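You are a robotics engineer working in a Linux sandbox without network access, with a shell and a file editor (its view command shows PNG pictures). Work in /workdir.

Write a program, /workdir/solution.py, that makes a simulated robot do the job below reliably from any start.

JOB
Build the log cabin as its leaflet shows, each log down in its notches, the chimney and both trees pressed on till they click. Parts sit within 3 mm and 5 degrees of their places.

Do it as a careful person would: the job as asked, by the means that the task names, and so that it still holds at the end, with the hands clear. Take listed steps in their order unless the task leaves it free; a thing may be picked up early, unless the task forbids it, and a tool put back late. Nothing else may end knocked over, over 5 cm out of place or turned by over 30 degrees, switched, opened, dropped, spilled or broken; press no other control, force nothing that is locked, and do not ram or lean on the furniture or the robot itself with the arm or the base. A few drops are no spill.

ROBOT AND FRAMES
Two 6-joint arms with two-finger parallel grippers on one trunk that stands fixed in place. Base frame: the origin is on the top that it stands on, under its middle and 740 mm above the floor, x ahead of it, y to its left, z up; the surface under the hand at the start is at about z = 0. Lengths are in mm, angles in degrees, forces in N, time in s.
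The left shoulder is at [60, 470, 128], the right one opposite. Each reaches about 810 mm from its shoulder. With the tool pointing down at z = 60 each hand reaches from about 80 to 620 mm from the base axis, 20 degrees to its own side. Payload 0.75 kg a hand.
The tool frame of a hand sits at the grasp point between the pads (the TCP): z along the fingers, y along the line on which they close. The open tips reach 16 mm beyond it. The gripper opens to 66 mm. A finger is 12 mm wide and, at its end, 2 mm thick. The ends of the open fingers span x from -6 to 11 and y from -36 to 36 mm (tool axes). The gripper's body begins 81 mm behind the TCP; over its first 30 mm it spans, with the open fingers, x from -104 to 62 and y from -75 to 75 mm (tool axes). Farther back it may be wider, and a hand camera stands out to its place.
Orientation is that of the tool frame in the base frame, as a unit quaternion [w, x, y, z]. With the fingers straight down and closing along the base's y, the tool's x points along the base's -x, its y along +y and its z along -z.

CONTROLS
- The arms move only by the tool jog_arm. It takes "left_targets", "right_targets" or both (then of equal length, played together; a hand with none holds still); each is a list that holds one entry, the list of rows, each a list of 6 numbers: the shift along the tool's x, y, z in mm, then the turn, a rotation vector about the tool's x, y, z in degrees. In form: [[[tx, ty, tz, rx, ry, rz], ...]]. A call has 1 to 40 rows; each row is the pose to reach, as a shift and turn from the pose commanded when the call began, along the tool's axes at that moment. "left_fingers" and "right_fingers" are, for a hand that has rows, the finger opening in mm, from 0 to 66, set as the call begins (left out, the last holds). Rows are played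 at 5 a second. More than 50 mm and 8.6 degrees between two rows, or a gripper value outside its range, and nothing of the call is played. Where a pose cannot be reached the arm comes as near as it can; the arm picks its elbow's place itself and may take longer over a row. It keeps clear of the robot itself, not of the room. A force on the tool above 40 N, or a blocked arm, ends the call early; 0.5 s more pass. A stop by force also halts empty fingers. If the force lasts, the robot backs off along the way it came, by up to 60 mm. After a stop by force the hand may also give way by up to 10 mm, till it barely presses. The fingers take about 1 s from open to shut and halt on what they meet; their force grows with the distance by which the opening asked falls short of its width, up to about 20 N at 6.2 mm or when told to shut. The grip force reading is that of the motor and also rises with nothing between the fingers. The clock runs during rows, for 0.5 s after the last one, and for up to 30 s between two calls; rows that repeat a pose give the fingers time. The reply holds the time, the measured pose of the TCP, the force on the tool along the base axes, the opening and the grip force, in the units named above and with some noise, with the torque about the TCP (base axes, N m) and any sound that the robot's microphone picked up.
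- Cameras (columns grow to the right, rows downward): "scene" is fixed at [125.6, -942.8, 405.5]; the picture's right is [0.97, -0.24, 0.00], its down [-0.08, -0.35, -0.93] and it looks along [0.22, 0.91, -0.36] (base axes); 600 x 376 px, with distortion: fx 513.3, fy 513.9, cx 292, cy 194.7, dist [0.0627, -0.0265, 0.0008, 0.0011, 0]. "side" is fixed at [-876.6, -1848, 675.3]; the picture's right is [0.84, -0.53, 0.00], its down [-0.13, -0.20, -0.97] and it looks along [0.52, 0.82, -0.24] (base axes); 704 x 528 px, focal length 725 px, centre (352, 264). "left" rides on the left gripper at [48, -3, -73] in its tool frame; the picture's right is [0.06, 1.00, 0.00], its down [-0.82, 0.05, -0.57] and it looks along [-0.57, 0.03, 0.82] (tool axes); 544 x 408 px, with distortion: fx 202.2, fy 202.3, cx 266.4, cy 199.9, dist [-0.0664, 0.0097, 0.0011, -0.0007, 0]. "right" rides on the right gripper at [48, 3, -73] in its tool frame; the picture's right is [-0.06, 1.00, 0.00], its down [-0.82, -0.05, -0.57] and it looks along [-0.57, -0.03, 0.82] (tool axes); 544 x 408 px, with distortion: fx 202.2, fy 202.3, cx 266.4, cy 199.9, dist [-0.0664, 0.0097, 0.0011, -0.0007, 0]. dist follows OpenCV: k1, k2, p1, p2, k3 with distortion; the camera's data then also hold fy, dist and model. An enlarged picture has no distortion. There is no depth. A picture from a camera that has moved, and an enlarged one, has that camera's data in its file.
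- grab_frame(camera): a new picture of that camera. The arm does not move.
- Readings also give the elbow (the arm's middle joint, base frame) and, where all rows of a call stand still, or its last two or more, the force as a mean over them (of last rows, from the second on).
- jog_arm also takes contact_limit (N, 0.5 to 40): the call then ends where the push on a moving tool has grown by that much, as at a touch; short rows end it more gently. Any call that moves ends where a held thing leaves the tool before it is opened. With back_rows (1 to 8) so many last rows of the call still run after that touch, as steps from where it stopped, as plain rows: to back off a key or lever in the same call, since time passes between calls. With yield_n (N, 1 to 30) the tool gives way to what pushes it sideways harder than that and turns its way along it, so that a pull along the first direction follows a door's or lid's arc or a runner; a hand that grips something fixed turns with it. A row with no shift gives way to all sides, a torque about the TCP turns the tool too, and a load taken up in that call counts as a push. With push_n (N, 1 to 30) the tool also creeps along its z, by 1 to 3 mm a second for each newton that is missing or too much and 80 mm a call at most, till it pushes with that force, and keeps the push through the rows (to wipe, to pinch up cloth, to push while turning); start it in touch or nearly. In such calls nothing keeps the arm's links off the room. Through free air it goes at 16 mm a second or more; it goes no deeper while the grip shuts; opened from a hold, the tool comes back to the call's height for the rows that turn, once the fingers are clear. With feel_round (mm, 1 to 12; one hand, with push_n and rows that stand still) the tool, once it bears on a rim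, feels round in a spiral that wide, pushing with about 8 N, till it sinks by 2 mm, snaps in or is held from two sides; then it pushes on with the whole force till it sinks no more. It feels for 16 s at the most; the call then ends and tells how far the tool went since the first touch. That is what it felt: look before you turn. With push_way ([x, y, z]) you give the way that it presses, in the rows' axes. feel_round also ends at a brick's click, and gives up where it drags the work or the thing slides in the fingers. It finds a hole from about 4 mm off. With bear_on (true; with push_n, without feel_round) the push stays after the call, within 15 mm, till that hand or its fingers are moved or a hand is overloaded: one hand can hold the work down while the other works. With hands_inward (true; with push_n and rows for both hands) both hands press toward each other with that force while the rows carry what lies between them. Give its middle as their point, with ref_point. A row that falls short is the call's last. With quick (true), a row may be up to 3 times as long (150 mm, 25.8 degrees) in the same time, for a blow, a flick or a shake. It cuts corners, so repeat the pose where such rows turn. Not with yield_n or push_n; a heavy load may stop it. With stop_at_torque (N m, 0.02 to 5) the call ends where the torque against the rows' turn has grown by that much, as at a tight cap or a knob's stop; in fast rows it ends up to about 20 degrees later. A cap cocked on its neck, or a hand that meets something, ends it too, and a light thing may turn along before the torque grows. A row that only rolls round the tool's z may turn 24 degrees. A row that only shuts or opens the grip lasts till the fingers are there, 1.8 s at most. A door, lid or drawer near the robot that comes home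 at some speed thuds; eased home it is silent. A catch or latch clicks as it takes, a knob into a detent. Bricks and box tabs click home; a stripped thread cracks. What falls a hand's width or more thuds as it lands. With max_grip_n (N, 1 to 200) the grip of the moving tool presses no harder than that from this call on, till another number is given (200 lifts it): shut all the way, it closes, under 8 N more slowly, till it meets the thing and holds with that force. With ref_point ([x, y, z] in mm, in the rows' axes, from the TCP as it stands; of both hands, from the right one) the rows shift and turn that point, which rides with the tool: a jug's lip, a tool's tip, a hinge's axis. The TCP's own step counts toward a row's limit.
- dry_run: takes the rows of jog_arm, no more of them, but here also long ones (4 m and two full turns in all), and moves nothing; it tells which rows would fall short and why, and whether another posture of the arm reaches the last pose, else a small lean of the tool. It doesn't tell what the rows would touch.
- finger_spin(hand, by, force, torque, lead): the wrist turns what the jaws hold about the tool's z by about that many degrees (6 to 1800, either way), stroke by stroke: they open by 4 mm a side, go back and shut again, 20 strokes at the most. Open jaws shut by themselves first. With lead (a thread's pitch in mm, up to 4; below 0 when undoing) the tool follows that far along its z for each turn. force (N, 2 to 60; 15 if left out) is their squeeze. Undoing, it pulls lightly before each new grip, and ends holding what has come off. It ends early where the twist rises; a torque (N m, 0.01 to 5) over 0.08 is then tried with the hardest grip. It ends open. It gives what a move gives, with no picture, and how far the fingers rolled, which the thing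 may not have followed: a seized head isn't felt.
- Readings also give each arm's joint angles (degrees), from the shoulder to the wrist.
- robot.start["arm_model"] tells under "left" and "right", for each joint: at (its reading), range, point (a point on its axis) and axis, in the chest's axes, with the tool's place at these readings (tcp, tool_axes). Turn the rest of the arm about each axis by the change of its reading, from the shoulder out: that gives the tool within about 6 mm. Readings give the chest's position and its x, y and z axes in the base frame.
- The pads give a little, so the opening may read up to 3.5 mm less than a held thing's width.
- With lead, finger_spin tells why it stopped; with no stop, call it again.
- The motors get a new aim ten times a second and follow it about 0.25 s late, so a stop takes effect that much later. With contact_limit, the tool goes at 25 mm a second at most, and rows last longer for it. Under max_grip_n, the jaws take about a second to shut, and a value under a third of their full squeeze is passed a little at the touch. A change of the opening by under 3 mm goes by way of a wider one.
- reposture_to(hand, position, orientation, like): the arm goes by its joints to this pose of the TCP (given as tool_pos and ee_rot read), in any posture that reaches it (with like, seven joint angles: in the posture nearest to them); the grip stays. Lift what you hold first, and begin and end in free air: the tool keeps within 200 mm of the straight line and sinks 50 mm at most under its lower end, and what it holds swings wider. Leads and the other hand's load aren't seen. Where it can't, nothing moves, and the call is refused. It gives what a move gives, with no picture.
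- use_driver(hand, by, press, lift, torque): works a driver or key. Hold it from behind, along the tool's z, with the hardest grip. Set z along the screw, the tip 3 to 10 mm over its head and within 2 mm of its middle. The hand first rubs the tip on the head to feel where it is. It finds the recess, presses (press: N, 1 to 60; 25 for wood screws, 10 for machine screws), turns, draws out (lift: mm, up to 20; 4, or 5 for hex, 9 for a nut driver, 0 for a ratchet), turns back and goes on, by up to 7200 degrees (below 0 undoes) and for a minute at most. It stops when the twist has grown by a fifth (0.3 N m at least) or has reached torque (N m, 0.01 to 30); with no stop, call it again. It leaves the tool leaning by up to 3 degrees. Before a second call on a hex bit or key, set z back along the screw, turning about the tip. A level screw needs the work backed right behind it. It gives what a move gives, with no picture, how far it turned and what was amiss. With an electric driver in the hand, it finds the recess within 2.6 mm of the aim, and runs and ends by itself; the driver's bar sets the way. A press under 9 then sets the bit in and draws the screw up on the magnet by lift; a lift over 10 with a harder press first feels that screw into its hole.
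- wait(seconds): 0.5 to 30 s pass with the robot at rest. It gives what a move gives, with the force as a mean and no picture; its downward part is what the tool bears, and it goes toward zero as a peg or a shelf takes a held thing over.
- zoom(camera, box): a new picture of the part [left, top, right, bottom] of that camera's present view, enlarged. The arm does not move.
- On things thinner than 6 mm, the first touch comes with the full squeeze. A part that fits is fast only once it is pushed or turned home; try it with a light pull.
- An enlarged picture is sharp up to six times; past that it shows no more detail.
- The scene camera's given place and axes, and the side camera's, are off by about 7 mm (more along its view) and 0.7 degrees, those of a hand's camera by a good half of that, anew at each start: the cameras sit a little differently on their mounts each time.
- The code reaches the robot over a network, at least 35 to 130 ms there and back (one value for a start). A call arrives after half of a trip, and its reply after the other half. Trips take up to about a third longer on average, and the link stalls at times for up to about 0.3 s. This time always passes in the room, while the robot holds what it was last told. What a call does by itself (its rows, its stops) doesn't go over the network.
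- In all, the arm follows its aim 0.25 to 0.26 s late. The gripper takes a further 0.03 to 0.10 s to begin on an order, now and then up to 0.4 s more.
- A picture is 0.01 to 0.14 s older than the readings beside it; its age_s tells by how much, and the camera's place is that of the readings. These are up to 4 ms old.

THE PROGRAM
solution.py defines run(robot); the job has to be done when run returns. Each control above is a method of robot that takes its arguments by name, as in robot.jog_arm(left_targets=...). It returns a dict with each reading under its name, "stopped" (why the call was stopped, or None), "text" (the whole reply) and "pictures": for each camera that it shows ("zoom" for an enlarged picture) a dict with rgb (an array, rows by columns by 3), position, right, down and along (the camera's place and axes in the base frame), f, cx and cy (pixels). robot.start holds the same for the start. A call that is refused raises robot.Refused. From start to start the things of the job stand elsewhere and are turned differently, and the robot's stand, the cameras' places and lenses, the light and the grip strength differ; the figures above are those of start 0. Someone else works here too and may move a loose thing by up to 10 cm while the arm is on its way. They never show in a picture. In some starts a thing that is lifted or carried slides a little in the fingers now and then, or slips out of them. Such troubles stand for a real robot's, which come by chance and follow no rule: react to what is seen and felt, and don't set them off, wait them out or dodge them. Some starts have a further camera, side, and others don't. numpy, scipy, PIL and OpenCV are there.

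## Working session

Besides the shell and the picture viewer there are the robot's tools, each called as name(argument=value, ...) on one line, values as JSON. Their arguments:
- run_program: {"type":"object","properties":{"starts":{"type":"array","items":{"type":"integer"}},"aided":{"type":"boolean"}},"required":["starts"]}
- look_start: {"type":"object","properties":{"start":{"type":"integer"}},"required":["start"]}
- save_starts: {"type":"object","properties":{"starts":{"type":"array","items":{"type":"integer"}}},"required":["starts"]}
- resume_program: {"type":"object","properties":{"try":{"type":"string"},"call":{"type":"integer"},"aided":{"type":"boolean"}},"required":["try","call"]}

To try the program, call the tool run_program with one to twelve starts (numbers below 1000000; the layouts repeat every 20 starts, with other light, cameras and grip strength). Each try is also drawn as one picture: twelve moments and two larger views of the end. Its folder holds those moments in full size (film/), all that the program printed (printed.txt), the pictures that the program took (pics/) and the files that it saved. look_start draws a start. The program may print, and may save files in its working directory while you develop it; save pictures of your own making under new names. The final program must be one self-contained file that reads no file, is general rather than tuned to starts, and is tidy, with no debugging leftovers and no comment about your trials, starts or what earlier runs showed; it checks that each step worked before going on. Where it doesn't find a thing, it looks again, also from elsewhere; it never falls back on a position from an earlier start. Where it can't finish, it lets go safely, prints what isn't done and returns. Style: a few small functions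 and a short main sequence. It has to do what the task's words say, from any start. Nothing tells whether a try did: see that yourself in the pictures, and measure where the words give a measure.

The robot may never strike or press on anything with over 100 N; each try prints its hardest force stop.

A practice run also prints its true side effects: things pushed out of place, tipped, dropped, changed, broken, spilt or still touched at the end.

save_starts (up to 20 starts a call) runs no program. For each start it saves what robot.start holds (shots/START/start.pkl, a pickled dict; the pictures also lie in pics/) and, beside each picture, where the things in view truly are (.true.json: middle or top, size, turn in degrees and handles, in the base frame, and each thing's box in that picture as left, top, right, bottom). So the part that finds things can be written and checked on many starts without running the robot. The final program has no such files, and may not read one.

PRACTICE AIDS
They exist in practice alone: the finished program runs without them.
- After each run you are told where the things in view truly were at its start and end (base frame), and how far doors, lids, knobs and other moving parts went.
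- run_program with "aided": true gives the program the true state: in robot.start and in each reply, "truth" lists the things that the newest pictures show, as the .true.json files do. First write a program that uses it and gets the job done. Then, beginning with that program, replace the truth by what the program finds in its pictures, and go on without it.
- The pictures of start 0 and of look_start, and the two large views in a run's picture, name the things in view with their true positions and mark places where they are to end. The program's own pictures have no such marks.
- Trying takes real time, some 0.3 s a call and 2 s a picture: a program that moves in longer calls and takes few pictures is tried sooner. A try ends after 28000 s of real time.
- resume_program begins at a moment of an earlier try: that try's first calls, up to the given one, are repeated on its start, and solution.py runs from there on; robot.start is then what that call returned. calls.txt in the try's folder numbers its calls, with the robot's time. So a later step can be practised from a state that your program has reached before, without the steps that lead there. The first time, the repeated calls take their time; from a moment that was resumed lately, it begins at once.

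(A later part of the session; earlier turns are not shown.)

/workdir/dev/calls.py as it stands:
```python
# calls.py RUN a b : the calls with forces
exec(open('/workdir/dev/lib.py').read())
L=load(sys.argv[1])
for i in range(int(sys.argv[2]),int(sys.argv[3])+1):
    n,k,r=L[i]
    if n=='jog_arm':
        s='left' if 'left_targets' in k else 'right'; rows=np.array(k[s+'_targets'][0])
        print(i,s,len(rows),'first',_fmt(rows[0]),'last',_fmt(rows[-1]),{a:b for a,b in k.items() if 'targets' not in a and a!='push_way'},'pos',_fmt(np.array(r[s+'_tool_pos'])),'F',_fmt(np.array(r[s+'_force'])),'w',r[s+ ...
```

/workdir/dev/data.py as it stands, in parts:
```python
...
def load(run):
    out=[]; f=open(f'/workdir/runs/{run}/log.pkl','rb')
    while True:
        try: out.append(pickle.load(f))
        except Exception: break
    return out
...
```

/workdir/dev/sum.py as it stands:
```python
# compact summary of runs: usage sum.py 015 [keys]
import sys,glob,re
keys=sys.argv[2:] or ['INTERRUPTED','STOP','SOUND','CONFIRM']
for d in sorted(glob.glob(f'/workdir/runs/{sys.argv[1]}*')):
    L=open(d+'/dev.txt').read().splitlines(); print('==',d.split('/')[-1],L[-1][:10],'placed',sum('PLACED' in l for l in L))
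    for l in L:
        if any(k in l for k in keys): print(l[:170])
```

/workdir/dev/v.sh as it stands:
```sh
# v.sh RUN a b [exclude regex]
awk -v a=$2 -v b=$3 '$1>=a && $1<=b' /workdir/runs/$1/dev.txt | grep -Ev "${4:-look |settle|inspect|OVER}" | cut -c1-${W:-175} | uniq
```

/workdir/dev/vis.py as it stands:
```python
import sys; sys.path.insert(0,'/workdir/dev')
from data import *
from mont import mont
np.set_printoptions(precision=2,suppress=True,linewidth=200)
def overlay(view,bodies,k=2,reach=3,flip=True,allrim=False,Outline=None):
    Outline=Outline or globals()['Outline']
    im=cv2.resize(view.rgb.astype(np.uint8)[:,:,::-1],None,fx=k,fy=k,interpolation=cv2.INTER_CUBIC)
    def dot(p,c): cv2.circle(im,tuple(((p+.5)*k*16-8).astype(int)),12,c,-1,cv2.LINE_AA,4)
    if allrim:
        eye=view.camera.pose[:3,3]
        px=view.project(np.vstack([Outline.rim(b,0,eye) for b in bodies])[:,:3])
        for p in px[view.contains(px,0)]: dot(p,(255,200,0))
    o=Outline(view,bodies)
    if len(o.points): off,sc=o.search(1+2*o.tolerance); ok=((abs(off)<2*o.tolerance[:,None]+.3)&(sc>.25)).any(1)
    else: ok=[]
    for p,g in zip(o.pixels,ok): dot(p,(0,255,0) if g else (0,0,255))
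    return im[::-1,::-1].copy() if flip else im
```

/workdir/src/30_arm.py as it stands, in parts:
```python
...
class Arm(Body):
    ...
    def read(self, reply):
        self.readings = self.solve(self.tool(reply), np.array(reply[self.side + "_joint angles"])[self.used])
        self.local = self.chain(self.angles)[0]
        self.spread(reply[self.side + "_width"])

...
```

```bash
cd /workdir && python3 dev/sum.py 021_start46 INTERRUPTED SOUND PLAN "FOUND door" "FOUND tree" PLACED GRIPPED | uniq -f2 | cut -c1-150 | head -50; python3 dev/sum.py 021_start48 INTERRUPTED SOUND PLAN "FOUND door" "FOUND tree" PLACED GRIPPED | uniq -f2 | cut -c1-150 | head -40
```

```text
== 021_start46  805 1741  placed 3
  33   37 FOUND tree 1.00 [212 -238 9.38] 59.88 [.00 -.00 1]
  34   37 FOUND tree 1.00 [212 -163 9.22] 69.10 [.00 -.00 1]
  40   41 FOUND door 1.00 [317 -162 34.5] -90.01 [-.00 .00 1]
  54   59 PLAN door 3.20 right hold [-.00 -9.11 20.9] z [.34 -.02 -.94] x [.94 -.05 .34] [43 26 90 14 80 38] [69 43 57 -20 74 -104]
  64   76 GRIPPED 32.80 34.00 [-.44 -.18 -.84 -.37 .16 -.12]
  68   83 INTERRUPTED FORCED DROP door at [ 339. -114.  115.] width 0.3
  78  103 FOUND door 0.98 [296 -90.9 13.1] -93.00 [-.52 .85 .00]
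  78  103 PLAN door 200.87 right hold [-.00 12.8 -10.9] z [.00 .64 -.77] x [-.00 -.77 -.64] [50 15 119 40 22 -160] [62 3 101 26 43 -42]
  88  124 GRIPPED 6.90 34.00 [-.26 6.26 4.84 -.67 .03 .09]
  89  126 INTERRUPTED the door is not where it was
 123  218 FOUND door 0.78 [293 -104 .51] -89.56 [-.01 1 -.03]
 191  376 PLAN door 27.61 right hold [-.00 -10.7 17] z [.76 -.04 -.64] x [.64 -.04 .77] [76 22 115 -56 48 117] [77 44 69 -54 69 -78]
 201  397 INTERRUPTED stopped in row 8 (right hand): the force on the tool passed its limit at 47 N (the readings are from after the stop); the comman
 290  615 PLAN door 33.18 right hold [-.00 -10.7 17] z [.76 -.04 -.64] x [.64 -.04 .77] [76 22 114 -56 48 116] [77 44 69 -54 69 -78]
 299  631 INTERRUPTED stopped in row 8 (right hand): the force on the tool passed its limit at 47 N (the readings are from after the stop); the comman
 388  850 PLAN door 38.40 right hold [-.00 -10.7 17] z [.76 -.04 -.64] x [.64 -.04 .77] [76 22 114 -56 49 116] [77 44 69 -54 69 -78]
 397  866 INTERRUPTED stopped in row 8 (right hand): the force on the tool passed its limit at 40 N (the readings are from after the stop); the comman
 486 1086 PLAN door 46.82 right hold [-.00 -10.7 17] z [.76 -.04 -.64] x [.64 -.04 .77] [76 22 114 -56 49 116] [77 44 69 -54 69 -78]
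 495 1102 INTERRUPTED stopped in row 8 (right hand): the force on the tool passed its limit at 40 N (the readings are from after the stop); the comman
 562 1274 FOUND tree 0.99 [210 -256 7.68] 35.89 [.00 -.01 1]
 575 1302 FOUND tree 0.98 [209 -180 7.71] 164.51 [-.01 .00 1]
 575 1302 PLAN door 355.64 right hold [-.00 12.8 -10.9] z [.00 .64 -.77] x [-.00 -.77 -.64] [58 24 98 -5 55 -120] [62 3 101 26 43 -42]
 584 1327 INTERRUPTED stopped in row 8 (right hand): the force on the tool passed its limit at 44 N (the readings are from after the stop); the comman
 585 1329 PLAN door 291.49 right hold [-.00 13.8 -16.3] z [.00 .50 -.87] x [.00 .87 .50] [61 23 103 -17 49 71] [64 6 93 16 54 148]
 596 1356 INTERRUPTED stopped in row 1 (right hand): the force on the tool passed its limit at 47 N (the readings are from after the stop); the comman
 597 1358 PLAN door 209.01 right hold [.00 13.3 -17.4] z [.00 .64 -.77] x [.00 .77 .64] [57 25 98 -5 56 60] [62 2 102 27 42 137]
 607 1380 INTERRUPTED stopped in row 1 (right hand): the force on the tool passed its limit at 43 N (the readings are from after the stop); the comman
 608 1382 PLAN door 250.60 right hold [-.00 9.33 -8.38] z [.82 -.05 -.57] x [-.57 .03 -.82] [70 22 112 -49 45 -75] [83 46 72 -59 71 111]
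 608 1382 PLAN door 252.91 right hold [-.00 9.33 -8.38] z [.05 .82 -.57] x [-.03 -.57 -.82] [70 22 112 -49 45 -75] [56 28 107 101 25 -122]
 619 1407 INTERRUPTED stopped in row 1 (right hand): the force on the tool passed its limit at 49 N (the readings are from after the stop); the comman
 620 1409 PLAN door 221.30 right hold [-.00 9.33 -8.38] z [.82 -.05 -.57] x [-.57 .03 -.82] [70 21 113 -49 45 -75] [83 46 72 -59 71 111]
 620 1409 PLAN door 223.62 right hold [-.00 9.33 -8.38] z [.05 .82 -.57] x [-.03 -.57 -.82] [70 21 113 -49 45 -75] [56 28 107 102 26 -122]
 630 1428 GRIPPED 33.00 34.00 [.74 -.63 -1.33 .15 .13 .48]
 637 1444 PLAN door 0.39 left hold [.00 3.25 21.4] z [-.00 -.00 -1] x [-1 .05 .00] [61 31 76 2 72 57] [57 36 67 .00 77 54]
 647 1463 GRIPPED 32.80 34.00 [-.43 -.41 1.38 .15 .00 -.05]
 667 1486 PLACED door [.76 -.81 -.11 .04 -.24 -.50]
 667 1486 PLAN tree 4.69 right hold [.16 -.09 26.3] z [.27 .42 -.87] x [-.47 -.72 -.50] [81 5 131 -42 48 111] [70 43 65 -9 44 18]
 676 1503 GRIPPED 28.30 30.00 [-.30 .28 .32 -.14 .12 -.09]
 681 1513 INTERRUPTED FORCED DROP tree at [238. -41.  68.] width 0.0
 690 1530 FOUND tree 0.99 [207 -59.6 17.5] -61.68 [.24 .95 -.21]
 690 1530 PLAN tree 190.26 left hold [-.00 9.98 4.11] z [.00 -.77 -.64] x [-.00 .64 -.77] [79 38 74 -14 58 -65] [62 2 105 41 34 -55]
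 690 1530 PLAN tree 191.02 right hold [.00 8.03 -3.13] z [.00 .87 -.50] x [.00 .50 .87] [69 25 94 2 62 36] [60 .00 114 72 28 94]
 701 1559 GRIPPED 16.80 17.00 [1.53 -.42 -1.37 -.00 .15 -.35]
 705 1571 PLAN tree 10.31 right hold [-.97 .26 26.2] z [.11 .33 -.94] x [-.29 -.89 -.34] [61 -4 119 83 21 -82] [67 50 47 2 62 -6]
 714 1591 GRIPPED 28.40 30.00 [3.13 .17 .82 .13 -.09 .28]
 745 1636 PLACED tree [-1.27 -.64 -5.21 -1.95 -4.46 .14]
 745 1636 PLAN tree 1.10 right hold [-2.81 1.62 24.4] z [-.00 -.00 -1] x [-.55 -.84 .00] [54 -5 136 -.00 48 4] [62 33 77 .00 70 5]
 755 1657 GRIPPED 28.40 30.00 [-1.18 1.67 1.62 .16 -.16 -.11]
 759 1663 INTERRUPTED FORCED DROP tree at [ 246. -188.   78.] width 8.9
== 021_start48  368  808  placed 2
  38   39 FOUND tree 1.00 [234 -253 9.27] 63.36 [.00 .00 1]
  39   39 FOUND tree 1.00 [233 -178 9.1] 90.97 [.00 -.00 1]
  41   39 FOUND door 0.99 [338 -177 32.8] -89.64 [.00 .00 1]
  52   52 PLAN door 3.70 right hold [-.00 -9.11 20.9] z [.34 -.03 -.94] x [.94 -.08 .34] [40 27 88 13 81 35] [71 45 54 -20 77 -101]
  60   64 GRIPPED 32.80 34.00 [.38 -.75 1.27 -.07 .27 -.16]
  64   74 INTERRUPTED FORCED DROP door at [354. -74. 112.] width 0.1
  73   93 FOUND door 0.83 [376 -108 8.61] 92.22 [-.29 .96 .00]
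  73   93 INTERRUPTED no hand can take the door as it lies
  74  107 PLAN tree 4.49 right hold [.16 -.09 26.3] z [.29 .41 -.87] x [-.49 -.71 -.50] [74 2 135 -46 36 94] [72 43 64 -12 44 23]
  83  124 GRIPPED 28.40 30.00 [.02 -.24 1.14 .19 -.08 .10]
  87  132 INTERRUPTED FORCED DROP tree at [269.   8.  80.] width 0.1
  97  154 FOUND tree 0.99 [175 -14.9 17.5] 15.98 [-.29 .93 -.22]
  97  154 PLAN tree 190.13 left hold [-.00 9.98 4.11] z [.00 -.77 -.64] x [-.00 .64 -.77] [82 42 66 -12 81 5] [61 2 105 41 34 -55]
  97  154 PLAN tree 191.02 right hold [.00 8.03 -3.13] z [.00 .87 -.50] x [.00 .50 .87] [76 32 83 1 68 -27] [60 1 114 72 28 94]
 104  173 GRIPPED 21.30 17.00 [-.30 1.07 -.60 -.05 -.12 -.17]
 105  175 INTERRUPTED the tree is not where it was
 117  211 FOUND tree 0.99 [185 -16 18.3] 9.13 [-.23 .95 -.21]
 117  211 PLAN tree 190.31 left hold [-.00 9.98 4.11] z [.00 -.77 -.64] x [-.00 .64 -.77] [71 44 62 12 84 -13] [61 2 105 41 34 -55]
 117  211 PLAN tree 191.22 right hold [.00 8.03 -3.13] z [.00 .87 -.50] x [.00 .50 .87] [70 36 76 11 77 -33] [60 1 114 72 28 94]
 125  238 GRIPPED 17.00 17.00 [.55 -.21 -.24 .29 .44 -.13]
 128  243 PLAN tree 10.03 right hold [-1 .00 26.2] z [.03 .34 -.94] x [-.08 -.94 -.34] [58 -2 118 85 29 -99] [67 51 47 7 64 -20]
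 137  268 GRIPPED 30.80 30.00 [2.54 -.01 1.53 -.13 .11 .04]
 138  274 SOUND heard: thud
 147  294 INTERRUPTED the tree is not where it was
 165  328 FOUND tree 0.99 [381 -102 24.2] 118.22 [-.15 .99 .08]
 165  328 PLAN tree 202.10 left hold [-.00 9.76 5.06] z [.00 -.64 -.77] x [-.00 .77 -.64] [60 53 46 2 58 86] [63 5 96 24 45 -39]
 165  328 PLAN tree 192.24 right hold [-.00 9.76 5.06] z [.00 .64 -.77] x [-.00 -.77 -.64] [57 42 66 -20 85 34] [63 5 96 24 45 -39]
 173  350 GRIPPED 17.10 17.00 [-.04 -.32 .29 .29 .14 .39]
 176  357 PLAN tree 4.04 left hold [.00 2.16 25.5] z [.17 -.01 -.98] x [-.98 .08 -.17] [59 -2 111 53 32 -68] [61 17 105 -10 53 62]
 176  357 INTERRUPTED there is no free way
 178  371 PLAN tree 3.95 left hold [.00 2.16 25.5] z [.17 -.01 -.98] x [-.98 .08 -.17] [60 -2 110 51 32 -65] [61 17 105 -10 53 62]
 178  371 INTERRUPTED there is no free way
 180  386 PLAN tree 3.64 left hold [.00 2.16 25.5] z [.17 -.01 -.98] x [-.98 .08 -.17] [60 -1 110 52 31 -65] [61 17 105 -10 53 62]
 180  386 INTERRUPTED there is no free way
 193  424 FOUND tree 1.00 [379 -101 23.6] 115.28 [.01 1 .07]
 193  424 PLAN tree 200.65 left hold [-.00 9.76 5.06] z [.00 -.64 -.77] x [-.00 .77 -.64] [59 48 57 6 46 79] [63 5 96 24 45 -39]
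 193  424 PLAN tree 191.73 right hold [-.00 9.98 4.11] z [.00 .77 -.64] x [-.00 -.64 -.77] [56 33 81 -18 67 38] [61 2 105 41 34 -55]
 201  440 GRIPPED 16.70 17.00 [1.14 .11 1.03 -.14 -.11 .12]
 204  447 PLAN tree 2.89 left hold [2.3 2.3 24.4] z [.00 -.00 -1] x [-.64 .77 -.00] [61 .00 103 33 39 -48] [57 20 100 .00 61 7]
```

```bash
cd /workdir && export OMP_NUM_THREADS=1; bash dev/v.sh 021_start46 714 746 "look |settle" ; python3 dev/show.py 021_start46 87 123 200 738 744 745 && echo ok
```

```text
 714 1591 GRIPPED 28.40 30.00 [3.13 .17 .82 .13 -.09 .28]
 716 1596 travel left [280 340 290] height 258.99
 717 1600 travel right [302 113 77.3] height 77.33
 718 1604 travel left [313 250 210] height 209.51
 721 1609 inspect [.73 .26 -.08 .12 -1.05 -.18] doubt [.27 .18 .40 .51 .78 .76] True
 724 1611 inspect [.03 -.05 .01 -.03 .20 .06] doubt [.25 .17 .37 .43 .67 .77] True
 724 1611 OVER [-1.85 -1.31 3.62 -.35 .08 .25]
 729 1618 inspect [.09 -.05 .07 .00 .13 .05] doubt [.26 .17 .36 .40 .67 .78] True
 729 1618 OVER [.88 -.19 -1.74 -.01 .23 .06]
 732 1621 inspect [.02 -.00 .13 .01 .07 .06] doubt [.24 .17 .36 .38 .64 .79] True
 732 1621 OVER [-.68 .17 2.01 .02 .06 -.02]
 735 1623 inspect [1.44 -.45 .24 -1.41 -5.03 .01] doubt [.24 .16 .36 .42 .69 .78] True
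 735 1623 DOWN [.34 .23 4.48 -1.39 -4.62 .13] False
 736 1626 PUSH {'push_n': 8} [-.02 .44 -4.33] [-.06 -.33 .05]
 737 1628 PUSH {'push_n': 11} [-.01 .12 -.09] [.06 -.09 -.02]
 738 1630 PUSH {'push_n': 14} [-.02 .10 -.12] [-.08 -.08 .10]
 741 1631 inspect [.02 -.10 .03 -.19 -.38 .00] doubt [.24 .17 .37 .45 .76 .79] True
 745 1636 inspect [1.16 -.03 1.34 -.33 -.07 -.09] doubt [.35 .52 .48 .91 .55 1.31] True
 745 1636 PLACED tree [-1.27 -.64 -5.21 -1.95 -4.46 .14]
 745 1636 PLAN tree 1.10 right hold [-2.81 1.62 24.4] z [-.00 -.00 -1] x [-.55 -.84 .00] [54 -5 136 -.00 48 4] [62 33 77 .00 70 5]
 745 1636 travel right [212 -258 109] height 113.81
ok
```

View /tmp/m.png

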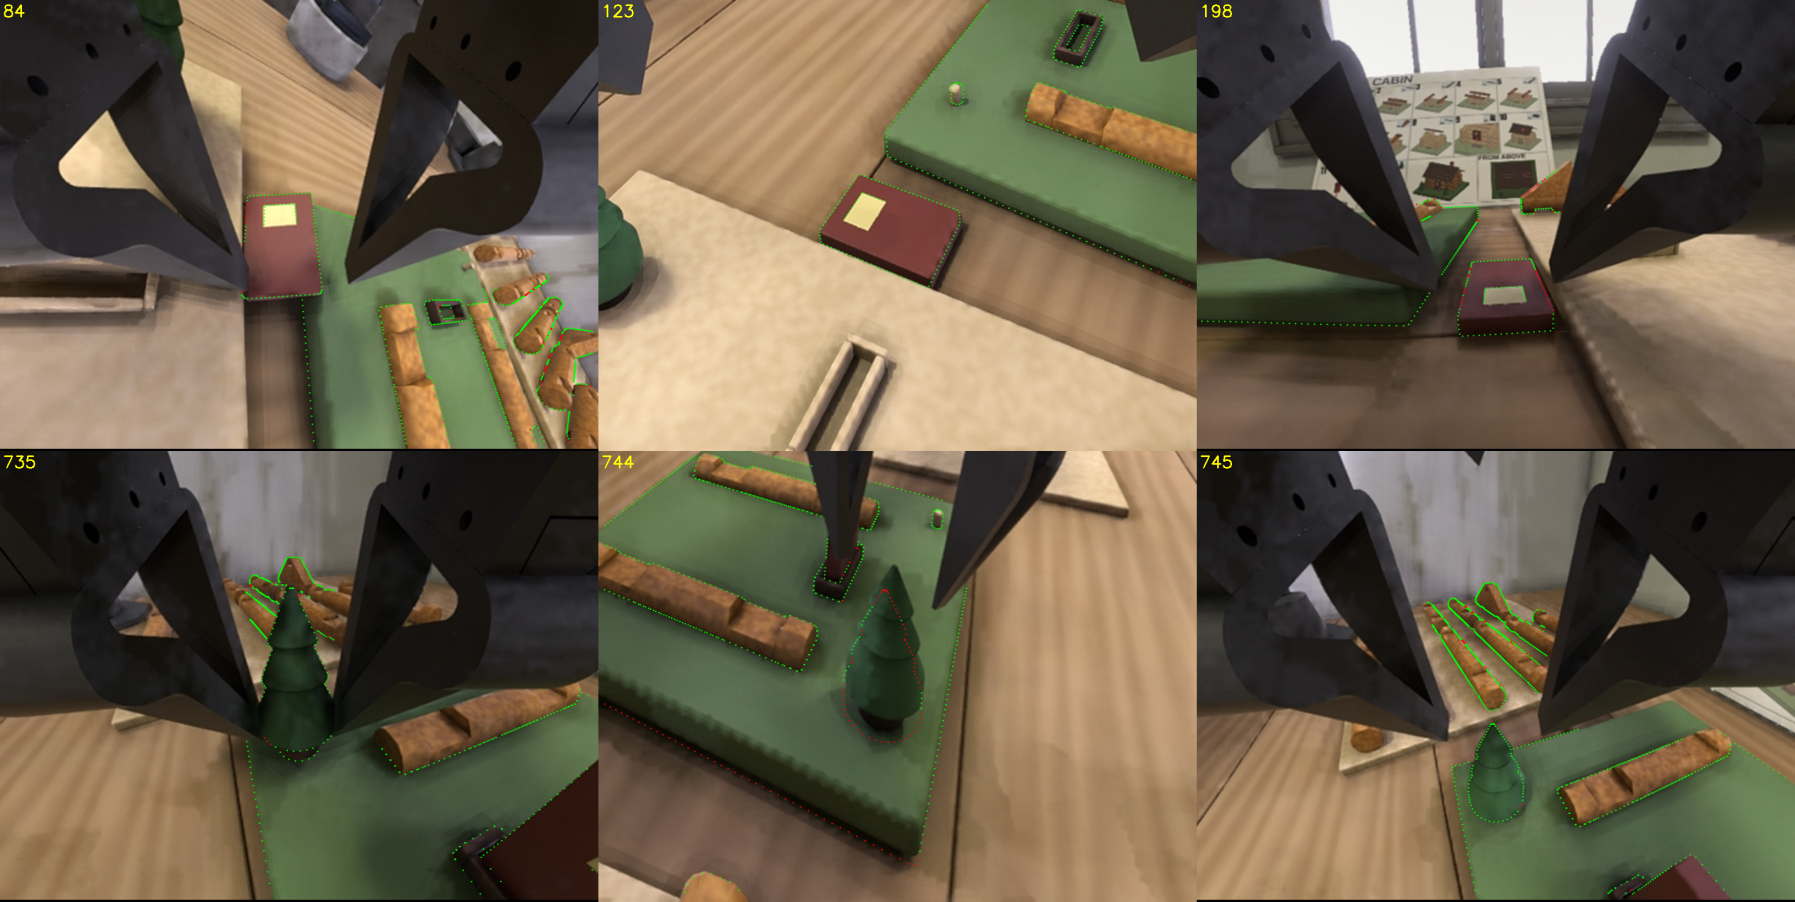

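```bash
cd /workdir && export OMP_NUM_THREADS=1; python3 dev/calls.py 021_start46 733 744 | cut -c1-260; python3 - <<'E'
exec(open('/workdir/dev/lib.py').read())
L=load('021_start46')
for n in (736,737,738,742,743): print(n,L[n][0],L[n][2]['text'][:300].replace('\n',' | '))
E
```

```text
733 right 7 first [-1.91 .21 -3.16 .03 -.25 -.01] last [3.7 -.83 9.74 .07 -.00 .10] {} pos [298 117 51.4] F [.30 3.1 4.8] w 28.4 q [66.4 47.8 .00 51.7 5.7 58.6 -5.5] 
736 right 8 first [.00 .00 .00 .00 .00 .00] last [.00 .00 .00 .00 .00 .00] {'push_n': 8} pos [298 117 47.1] F [-.60 -4 10.9] w 28.4 q [66.4 47.9 .00 52.5 5.8 57.5 -5.6] 
737 right 8 first [.00 .00 .00 .00 .00 .00] last [.00 .00 .00 .00 .00 .00] {'push_n': 11} pos [298 117 47] F [-.80 -1.9 13.1] w 28.4 q [66.4 47.8 .00 52.6 5.8 57.4 -5.6] 
738 right 8 first [.00 .00 .00 .00 .00 .00] last [.00 .00 .00 .00 .00 .00] {'push_n': 14} pos [298 117 46.9] F [-2.8 -5.4 19.2] w 28.4 q [66.4 47.8 .00 52.7 5.8 57.2 -5.6] 
739 right 2 first [.00 .00 .00 .00 .00 .00] last [.00 .00 .00 .00 .00 .00] {} pos [298 117 46.8] F [-2.6 -6.5 18.7] w 28.4 q [66.4 47.8 .00 52.7 5.8 57.1 -5.6] 
742 right 1 first [.00 .00 .00 .00 .00 .00] last [.00 .00 .00 .00 .00 .00] {'right_fingers': 38.4} pos [297 119 40.1] F [.10 .80 12.3] w 38.3 q [66.5 48.5 .00 52.8 5.9 56.3 -5.6] 
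743 right 10 first [-14.9 .14 -19.7 .19 -2.82 -.06] last [-32.6 4.64 -72.1 -.17 -.60 -.46] {} pos [298 118 97.9] F [-8.2 -19.2 -4.2] w 38.5 q [66.4 47.3 .00 43.5 5.3 67.7 -4.8] 
736 jog_arm time_s: 1626.0 | left_tool_pos: [310.3, 253.6, 204.7] | left_ee_rot: [0.31, 0.519, 0.763, -0.23] | left_force: [3.8, -1.9, -0.4] | left_mean force: [4.03, -1.57, -0.85] | left_wrist_torque: [0.0, 0.02, -0.01] | left_width: 66.1 | left_finger_force: 0.0 | left_joint angles: [21.9, -24.3, 0.0, 129.9, 44.3, 50.3, -68.
737 jog_arm time_s: 1628.2 | left_tool_pos: [310.3, 253.6, 204.8] | left_ee_rot: [0.31, 0.52, 0.762, -0.231] | left_force: [3.4, -1.2, -0.6] | left_mean force: [3.96, -1.52, -0.83] | left_wrist_torque: [-0.01, -0.01, 0.01] | left_width: 66.1 | left_finger_force: 0.0 | left_joint angles: [21.9, -24.3, 0.0, 129.9, 44.3, 50.3, -6
738 jog_arm time_s: 1630.4 | left_tool_pos: [310.3, 253.6, 204.9] | left_ee_rot: [0.31, 0.52, 0.762, -0.231] | left_force: [3.7, -1.7, -0.9] | left_mean force: [3.7, -1.44, -0.95] | left_wrist_torque: [-0.03, 0.03, -0.02] | left_width: 66.1 | left_finger_force: 0.0 | left_joint angles: [21.9, -24.3, 0.0, 129.9, 44.3, 50.3, -68
742 jog_arm time_s: 1632.9 | left_tool_pos: [310.4, 253.7, 205.0] | left_ee_rot: [0.31, 0.519, 0.762, -0.23] | left_force: [4.4, -1.8, -0.2] | left_mean force: [3.61, -1.42, -0.85] | left_wrist_torque: [-0.03, 0.01, -0.03] | left_width: 66.1 | left_finger_force: 0.1 | left_joint angles: [21.9, -24.3, 0.0, 129.9, 44.3, 50.3, -6
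743 jog_arm time_s: 1635.5 | left_tool_pos: [310.4, 253.7, 205.1] | left_ee_rot: [0.31, 0.519, 0.762, -0.23] | left_force: [3.6, -1.3, -0.2] | left_wrist_torque: [-0.03, -0.02, -0.03] | left_width: 66.1 | left_finger_force: 0.2 | left_joint angles: [21.9, -24.4, 0.0, 129.9, 44.3, 50.3, -68.6] | left_elbow: [-5.9, 496.3, 427.7]
```

```bash
cd /workdir && export OMP_NUM_THREADS=1; python3 dev/calls.py 019_start44 560 570 | cut -c1-200 | sed 's/first.*last//'; python3 dev/calls.py 019_start36 552 561 | cut -c1-200| sed 's/first.*last//'; python3 dev/calls.py 021_start45 193 203 | cut -c1-200| sed 's/first.*last//';  python3 dev/calls.py 021_start45 254 263 | cut -c1-200| sed 's/first.*last//'; grep -h -E "PUSH|DOWN.*(True|False)" runs/019_start3[2356]/dev.txt runs/021*/dev.txt | grep -B1 PUSH | cut -c1-100 | grep -v '^--' | head -70
```

```text
561 right 6  [3 .32 7.95 -.05 .02 -.04] {} pos [331 -8.1 191] F [6.5 13.7 3.5] w 17.9 q [63.2 23.2 .00 67.4 -10.1 71.5 21.2] 
564 right 8  [.00 .00 .00 .00 .00 .00] {'push_n': 8} pos [331 -8.1 184] F [4.4 13.6 13] w 17.8 q [63.2 22.1 .00 70.6 -10.4 67.8 21.3] 
567 right 1  [.00 .00 .00 .00 .00 .00] {'right_fingers': 27.8} pos [333 -10.6 180] F [.70 .30 -.20] w 27.6 q [62.9 22.1 .00 71.3 -10.5 67.4 21.8] 
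568 right 7  [-15 -5.74 -37.4 .01 .13 .84] {} pos [334 -15.6 223] F [-8.4 -16 -8] w 27.6 q [62.6 21.4 .00 64.2 -10 75.3 21] 
552 right 6  [2.91 .09 7.6 -.06 -.01 -.06] {} pos [364 -10.9 189] F [11.8 17.6 6.1] w 17.9 q [54.8 24.9 .00 65.1 4.9 69.5 -15.8] 
555 right 8  [.00 .00 .00 .00 .00 .00] {'push_n': 8} pos [364 -11.2 185] F [8.6 13 13.2] w 17.9 q [54.8 23.5 .00 68.4 5.3 65.7 -16.1] 
558 right 1  [.00 .00 .00 .00 .00 .00] {'right_fingers': 27.9} pos [364 -11.7 184] F [3.4 4.8 4.4] w 28.1 q [54.7 23.5 .00 68.6 5.1 65.6 -16.4] 
559 right 7  [-16.4 -3.44 -39.7 .58 -.17 -.09] {} pos [365 -14.5 228] F [-12 -16.1 -9.4] w 28.1 q [54.7 23.2 .00 60.9 4.4 73.4 -15.7] 
193 right 7  [5.28 -.43 8.73 .03 -.09 -.01] {} pos [278 121 55.2] F [.00 5.3 9.6] w 28.6 q [73.8 42.2 .00 64.4 -18.1 45.7 38.5] 
196 right 8  [.00 .00 .00 .00 .00 .00] {'push_n': 8, 'feel_round': 4} pos [278 120 46.2] F [1.8 5.7 2.8] w 28.8 q [73.9 42.7 .00 65.1 -18.6 44.7 39.4] stopped in ro
197 right 2  [.00 .00 .00 .00 .00 .00] {} pos [278 120 46.2] F [1.8 6.7 1.6] w 28.8 q [73.9 42.7 .00 65.1 -18.7 44.7 39.5] 
200 right 1  [.00 .00 .00 .00 .00 .00] {'right_fingers': 38.8} pos [278 120 46.2] F [1.9 5.9 1.9] w 38.3 q [73.9 42.7 .00 65.2 -18.7 44.6 39.6] 
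201 right 10  [-57.4 6.24 -93.7 -1.25 -2.58 .43] {} pos [275 122 136] F [-1.8 -1.8 -7.8] w 38.3 q [74.1 38 .00 56.4 -15.7 56.7 34.8] 
254 right 6  [.50 -.08 8.69 .01 .01 .09] {} pos [281 -24.8 50.4] F [1.7 1.2 9.8] w 28.4 q [63.2 31.6 .00 78.4 1.1 68 -11.4] 
257 right 8  [.00 .00 .00 .00 .00 .00] {'push_n': 8, 'feel_round': 4} pos [281 -25 41.6] F [.50 -.10 -.90] w 28.4 q [63.2 32.3 .00 78.9 1 67 -11.3] stopped in row 7
258 right 2  [.00 .00 .00 .00 .00 .00] {} pos [281 -25.1 41.6] F [.30 -.70 1] w 28.4 q [63.2 32.3 .00 78.9 1 67 -11.3] 
261 right 1  [.00 .00 .00 .00 .00 .00] {'right_fingers': 38.4} pos [281 -25.1 41.6] F [-.40 -.50 -.30] w 38.7 q [63.2 32.3 .00 78.9 .90 67 -11.3] 
262 right 10  [-5.27 2.97 -105 .42 -2.54 -.74] {} pos [280 -24.3 130] F [.10 -.50 -7.1] w 38.7 q [63.4 27.3 .00 69.9 .90 80.2 -11.5] 
 630  844 DOWN [.14 -.04 5.1 .01 .19 -.26] False
 631  846 PUSH 8 [.07 .07 -4.57] [.22 -1.66 .06] None [7.97, 12.58, 8.67]
 774 1066 DOWN [.33 -.24 7.72 1.08 -.09 .02] False
 775 1069 PUSH 8 [-.20 -1.02 -9.2] [-.12 -.02 -.01] None [-1.39, 2.18, 9.78]
 809 1120 DOWN [-.62 -.82 5.46 -.43 -.08 -.23] False
 810 1123 PUSH 8 [-.36 -.35 -5.11] [.01 -.14 -.12] None [-3.07, -1.85, 11.18]
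 722  945 DOWN [-.36 -.16 6.65 .20 .06 -.11] False
 723  947 PUSH 8 [-.06 .07 -6.24] [-.17 -1.75 .14] None [8.94, 15.22, 8.9]
 774 1017 DOWN [.33 .08 7.12 .03 -.32 -.12] False
 775 1020 PUSH 8 [.30 -.10 -6.84] [.07 .21 .02] None [-1.77, -2.16, 10.11]
 811 1072 DOWN [.15 -1.23 5.32 -.18 .00 .13] False
 812 1075 PUSH 8 [-.24 .14 -4.67] [-.28 -.28 .07] None [-0.96, 0.91, 11.38]
 638  832 DOWN [.24 -.29 7.42 .34 .48 -.15] False
 639  834 PUSH 8 [.30 .35 -7.1] [.13 -1.19 -.11] None [6.75, 12.12, 9.11]
 670  892 DOWN [.63 -.16 4.77 .35 .51 .09] False
 671  895 PUSH 8 [-.01 .21 -4.72] [.17 .68 -.24] None [-1.83, 0.47, 9.4]
 703  945 DOWN [.11 .17 5.38 .24 -.37 -.22] False
 704  947 PUSH 8 [-.18 -.45 -5.79] [.03 .01 -.20] None [-0.74, -0.55, 11.4]
 554  796 DOWN [-.01 .45 4.61 .30 .08 -.26] False
 555  799 PUSH 8 [-.42 -.31 -4.35] [.26 -1.71 .07] None [9.83, 14.49, 9.51]
 586  856 DOWN [.03 .24 3.76 1.34 1.03 .18] False
 587  859 PUSH 8 [.01 .87 -3.58] [-.13 .47 -.33] None [-2.24, -4.44, 10.25]
 621  911 DOWN [.25 -1.15 4.3 -.86 -.31 -.12] False
 622  914 PUSH 8 [-.07 .35 -4] [-.20 -.27 -.05] None [-1.25, 1.86, 11.49]
 195  333 DOWN [-1.14 .04 8.84 .02 -.21 .25] False
 196  336 PUSH {'push_n': 8, 'feel_round': 4} [-.30 -.58 -9] [.02 .09 .24]
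 256  437 DOWN [.06 -.28 8.9 .15 .12 -.00] False
 257  440 PUSH {'push_n': 8, 'feel_round': 4} [.18 -.20 -8.79] [.11 .23 .14]
 735 1623 DOWN [.34 .23 4.48 -1.39 -4.62 .13] False
 736 1626 PUSH {'push_n': 8} [-.02 .44 -4.33] [-.06 -.33 .05]
 737 1628 PUSH {'push_n': 11} [-.01 .12 -.09] [.06 -.09 -.02]
 738 1630 PUSH {'push_n': 14} [-.02 .10 -.12] [-.08 -.08 .10]
 796 1728 DOWN [.57 -.44 3.89 .18 -.48 .24] False
 797 1730 PUSH {'push_n': 8} [.03 .00 -4.22] [-.04 -.16 -.04]
 180  271 DOWN [-.96 .46 9.34 -.81 -.62 -.21] False
 181  274 PUSH {'push_n': 8, 'feel_round': 4} [-.61 .34 -8.97] [-.00 .01 -.09]
 236  366 DOWN [.99 -.22 4.07 -.08 .04 -.05] False
 237  369 PUSH {'push_n': 8} [.12 .46 -4.11] [.01 -.26 -.09]
 279  647 DOWN [-.28 -.28 3.44 .14 .16 .05] False
 280  650 PUSH {'push_n': 8} [.24 -.49 -3.89] [.03 -.11 -.10]
 359  795 DOWN [.83 -.27 7.25 .35 .53 -.07] False
 360  797 PUSH {'push_n': 8} [-.24 .88 -8.99] [-.12 -.04 .13]
```

```bash
cd /workdir && export OMP_NUM_THREADS=1; python3 - <<'E'
exec(open('/workdir/dev/lib.py').read())
L=load('021_start46')
for n in (738,797): print(n,[l for l in L[n][2]['text'].split('\n') if not l.startswith(('left','chest'))])
L=load('021_start45')
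for n in (257,): print(n,[l for l in L[n][2]['text'].split('\n') if not l.startswith(('left','chest','right'))])
for run in ('019_start36','019_start37','019_start33','019_start32','019_start35'):
  for n,(name,kw,r) in enumerate(load(run)):
    if r.get('stopped'): print(run,n,r['stopped'][:150],r['left_width'],r['right_width'])
E
python3 dev/sum.py 019 INTERRUPTED | cut -c1-110 | uniq -f2 -c
```

```text
738 ['time_s: 1630.4', 'right_tool_pos: [297.6, 117.3, 46.9]', 'right_ee_rot: [0.143, -0.56, 0.804, 0.139]', 'right_force: [-2.8, -5.4, 19.2]', 'right_mean force: [-2.97, -7.03, 15.79]', 'right_wrist_torque: [-0.62, 0.13, 0.05]', 'right_width: 28.4', 'right_finger_force: 32.5', 'right_joint angles: [66.4, 47.8, 0.0, 52.7, 5.8, 57.2, -5.6]', 'right_elbow: [168.0, -229.3, 284.3]', "right joints allow a turn about the tool's z of: [180.0, -170.0]", 'stops so far: 8, the hardest at 49 N']
797 ['time_s: 1730.4', 'right_tool_pos: [289.1, -27.7, 45.1]', 'right_ee_rot: [0.004, -0.574, 0.819, 0.027]', 'right_force: [-0.3, -1.6, 7.5]', 'right_mean force: [1.12, 0.86, 11.15]', 'right_wrist_torque: [-0.16, 0.03, 0.02]', 'right_width: 28.4', 'right_finger_force: 33.0', 'right_joint angles: [61.6, 32.4, 0.0, 78.1, 2.7, 67.8, -9.4]', 'right_elbow: [159.7, -284.3, 350.8]', "right joints allow a turn about the tool's z of: [180.0, -160.0]", 'heard: snap', 'stops so far: 8, the hardest at 49 N']
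257 ['time_s: 439.5', 'the right tool went since the first touch: [0.0, -0.4, -0.8]', 'heard: snap', 'stops so far: 2, the hardest at 40 N', 'stopped in row 7 (right hand): it sank and bears again, or is held from two sides; the commanded pose is now the measured one']
019_start36 303 stopped in row 12 (left hand): the held thing left the tool; the commanded pose is now the measured one 0.0 66.1
019_start36 490 stopped in row 10 (right hand): the held thing left the tool; the commanded pose is now the measured one 65.6 0.0
      1 == 019_start32  817 1132  placed 18
      4  661  896 INTERRUPTED the tree did not go down
      1 == 019_start33  819 1085  placed 18
      1  759 1002 INTERRUPTED the tree did not go down
      1 == 019_start35  711  956  placed 18
      1  555  723 INTERRUPTED the door did not go down
      1 == 019_start36  629  923  placed 18
      1  303  405 INTERRUPTED stopped in row 12 (left hand): the held thing left the tool; the commanded pose is now t
      1  490  695 INTERRUPTED stopped in row 10 (right hand): the held thing left the tool; the commanded pose is now 
      1 == 019_start37  753 1040  placed 16
      1   57   63 INTERRUPTED the long log has moved
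      8  554  715 INTERRUPTED the tree did not go down
      1 == 019_start38  206  265  placed 3
      2  174  216 INTERRUPTED stopped in row 6 (left hand): the force on the tool passed its limit at 40 N (the readin
      1  184  230 INTERRUPTED stopped in row 8 (left hand): the force on the tool passed its limit at 40 N (the readin
      1  188  236 INTERRUPTED stopped in row 7 (left hand): the force on the tool passed its limit at 40 N (the readin
      1  192  242 INTERRUPTED stopped in row 6 (left hand): the force on the tool passed its limit at 40 N (the readin
      2  196  247 INTERRUPTED stopped in row 7 (left hand): the force on the tool passed its limit at 40 N (the readin
      1  204  259 INTERRUPTED stopped in row 6 (left hand): the force on the tool passed its limit at 40 N (the readin
      1 == 019_start39  179  235  placed 3
      2  149  188 INTERRUPTED stopped in row 7 (left hand): the force on the tool passed its limit at 40 N (the readin
      1  157  200 INTERRUPTED stopped in row 6 (left hand): the force on the tool passed its limit at 40 N (the readin
      2  161  206 INTERRUPTED stopped in row 7 (left hand): the force on the tool passed its limit at 40 N (the readin
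      3  169  217 INTERRUPTED stopped in row 6 (left hand): the force on the tool passed its limit at 40 N (the readin
      1 == 019_start44  641  893  placed 18
```

```bash
cd /workdir; grep -H "inspect.*False" runs/019*/dev.txt runs/021*/dev.txt | cut -c1-150; grep -h CONFIRM runs/019*/dev.txt | cut -c1-130 | head -40
```

```text
runs/021_start48/dev.txt: 144  291 inspect [.29 -.06 .35 -.15 .11 .04] doubt [3.17 .56 2.13 2.86 4.1 .77] False
runs/021_start48/dev.txt: 147  294 inspect [-.49 1.29 -3.92 1.21 2.29 -.40] doubt [1.43 .47 .82 2.29 2.8 .79] False
 251  316 CONFIRM long log 0.50 186 0.50 False
 359  469 CONFIRM long log 0.67 362 0.89 [-.40 2.38 2.25 .16 .44 1.27]
 657  893 CONFIRM base 0.65 700 0.65 False
 660  896 CONFIRM base 0.62 697 0.64 False
 776 1069 CONFIRM base 0.70 858 0.70 False
 305  386 CONFIRM long log 0.60 408 0.57 False
 347  441 CONFIRM long log 0.66 150 0.62 False
 669  892 CONFIRM base 0.69 737 0.70 False
 705  947 CONFIRM base 0.70 754 0.65 False
 207  268 CONFIRM long log 0.67 382 0.69 False
 588  859 CONFIRM base 0.68 876 0.69 False
 623  914 CONFIRM base 0.68 721 0.71 False
  57   63 CONFIRM long log 0.20 758 1.00 [-25.7 -14.3 -.40 .00 -.00 -.01]
 600  827 CONFIRM base 0.70 880 0.68 False
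 632  881 CONFIRM base 0.68 688 0.76 False
 635  884 CONFIRM base 0.67 725 0.80 [-.35 1.57 -.00 .00 .00 .69]
 639  889 CONFIRM base 0.69 782 0.82 [.02 1.63 -.00 .00 .00 .35]
```

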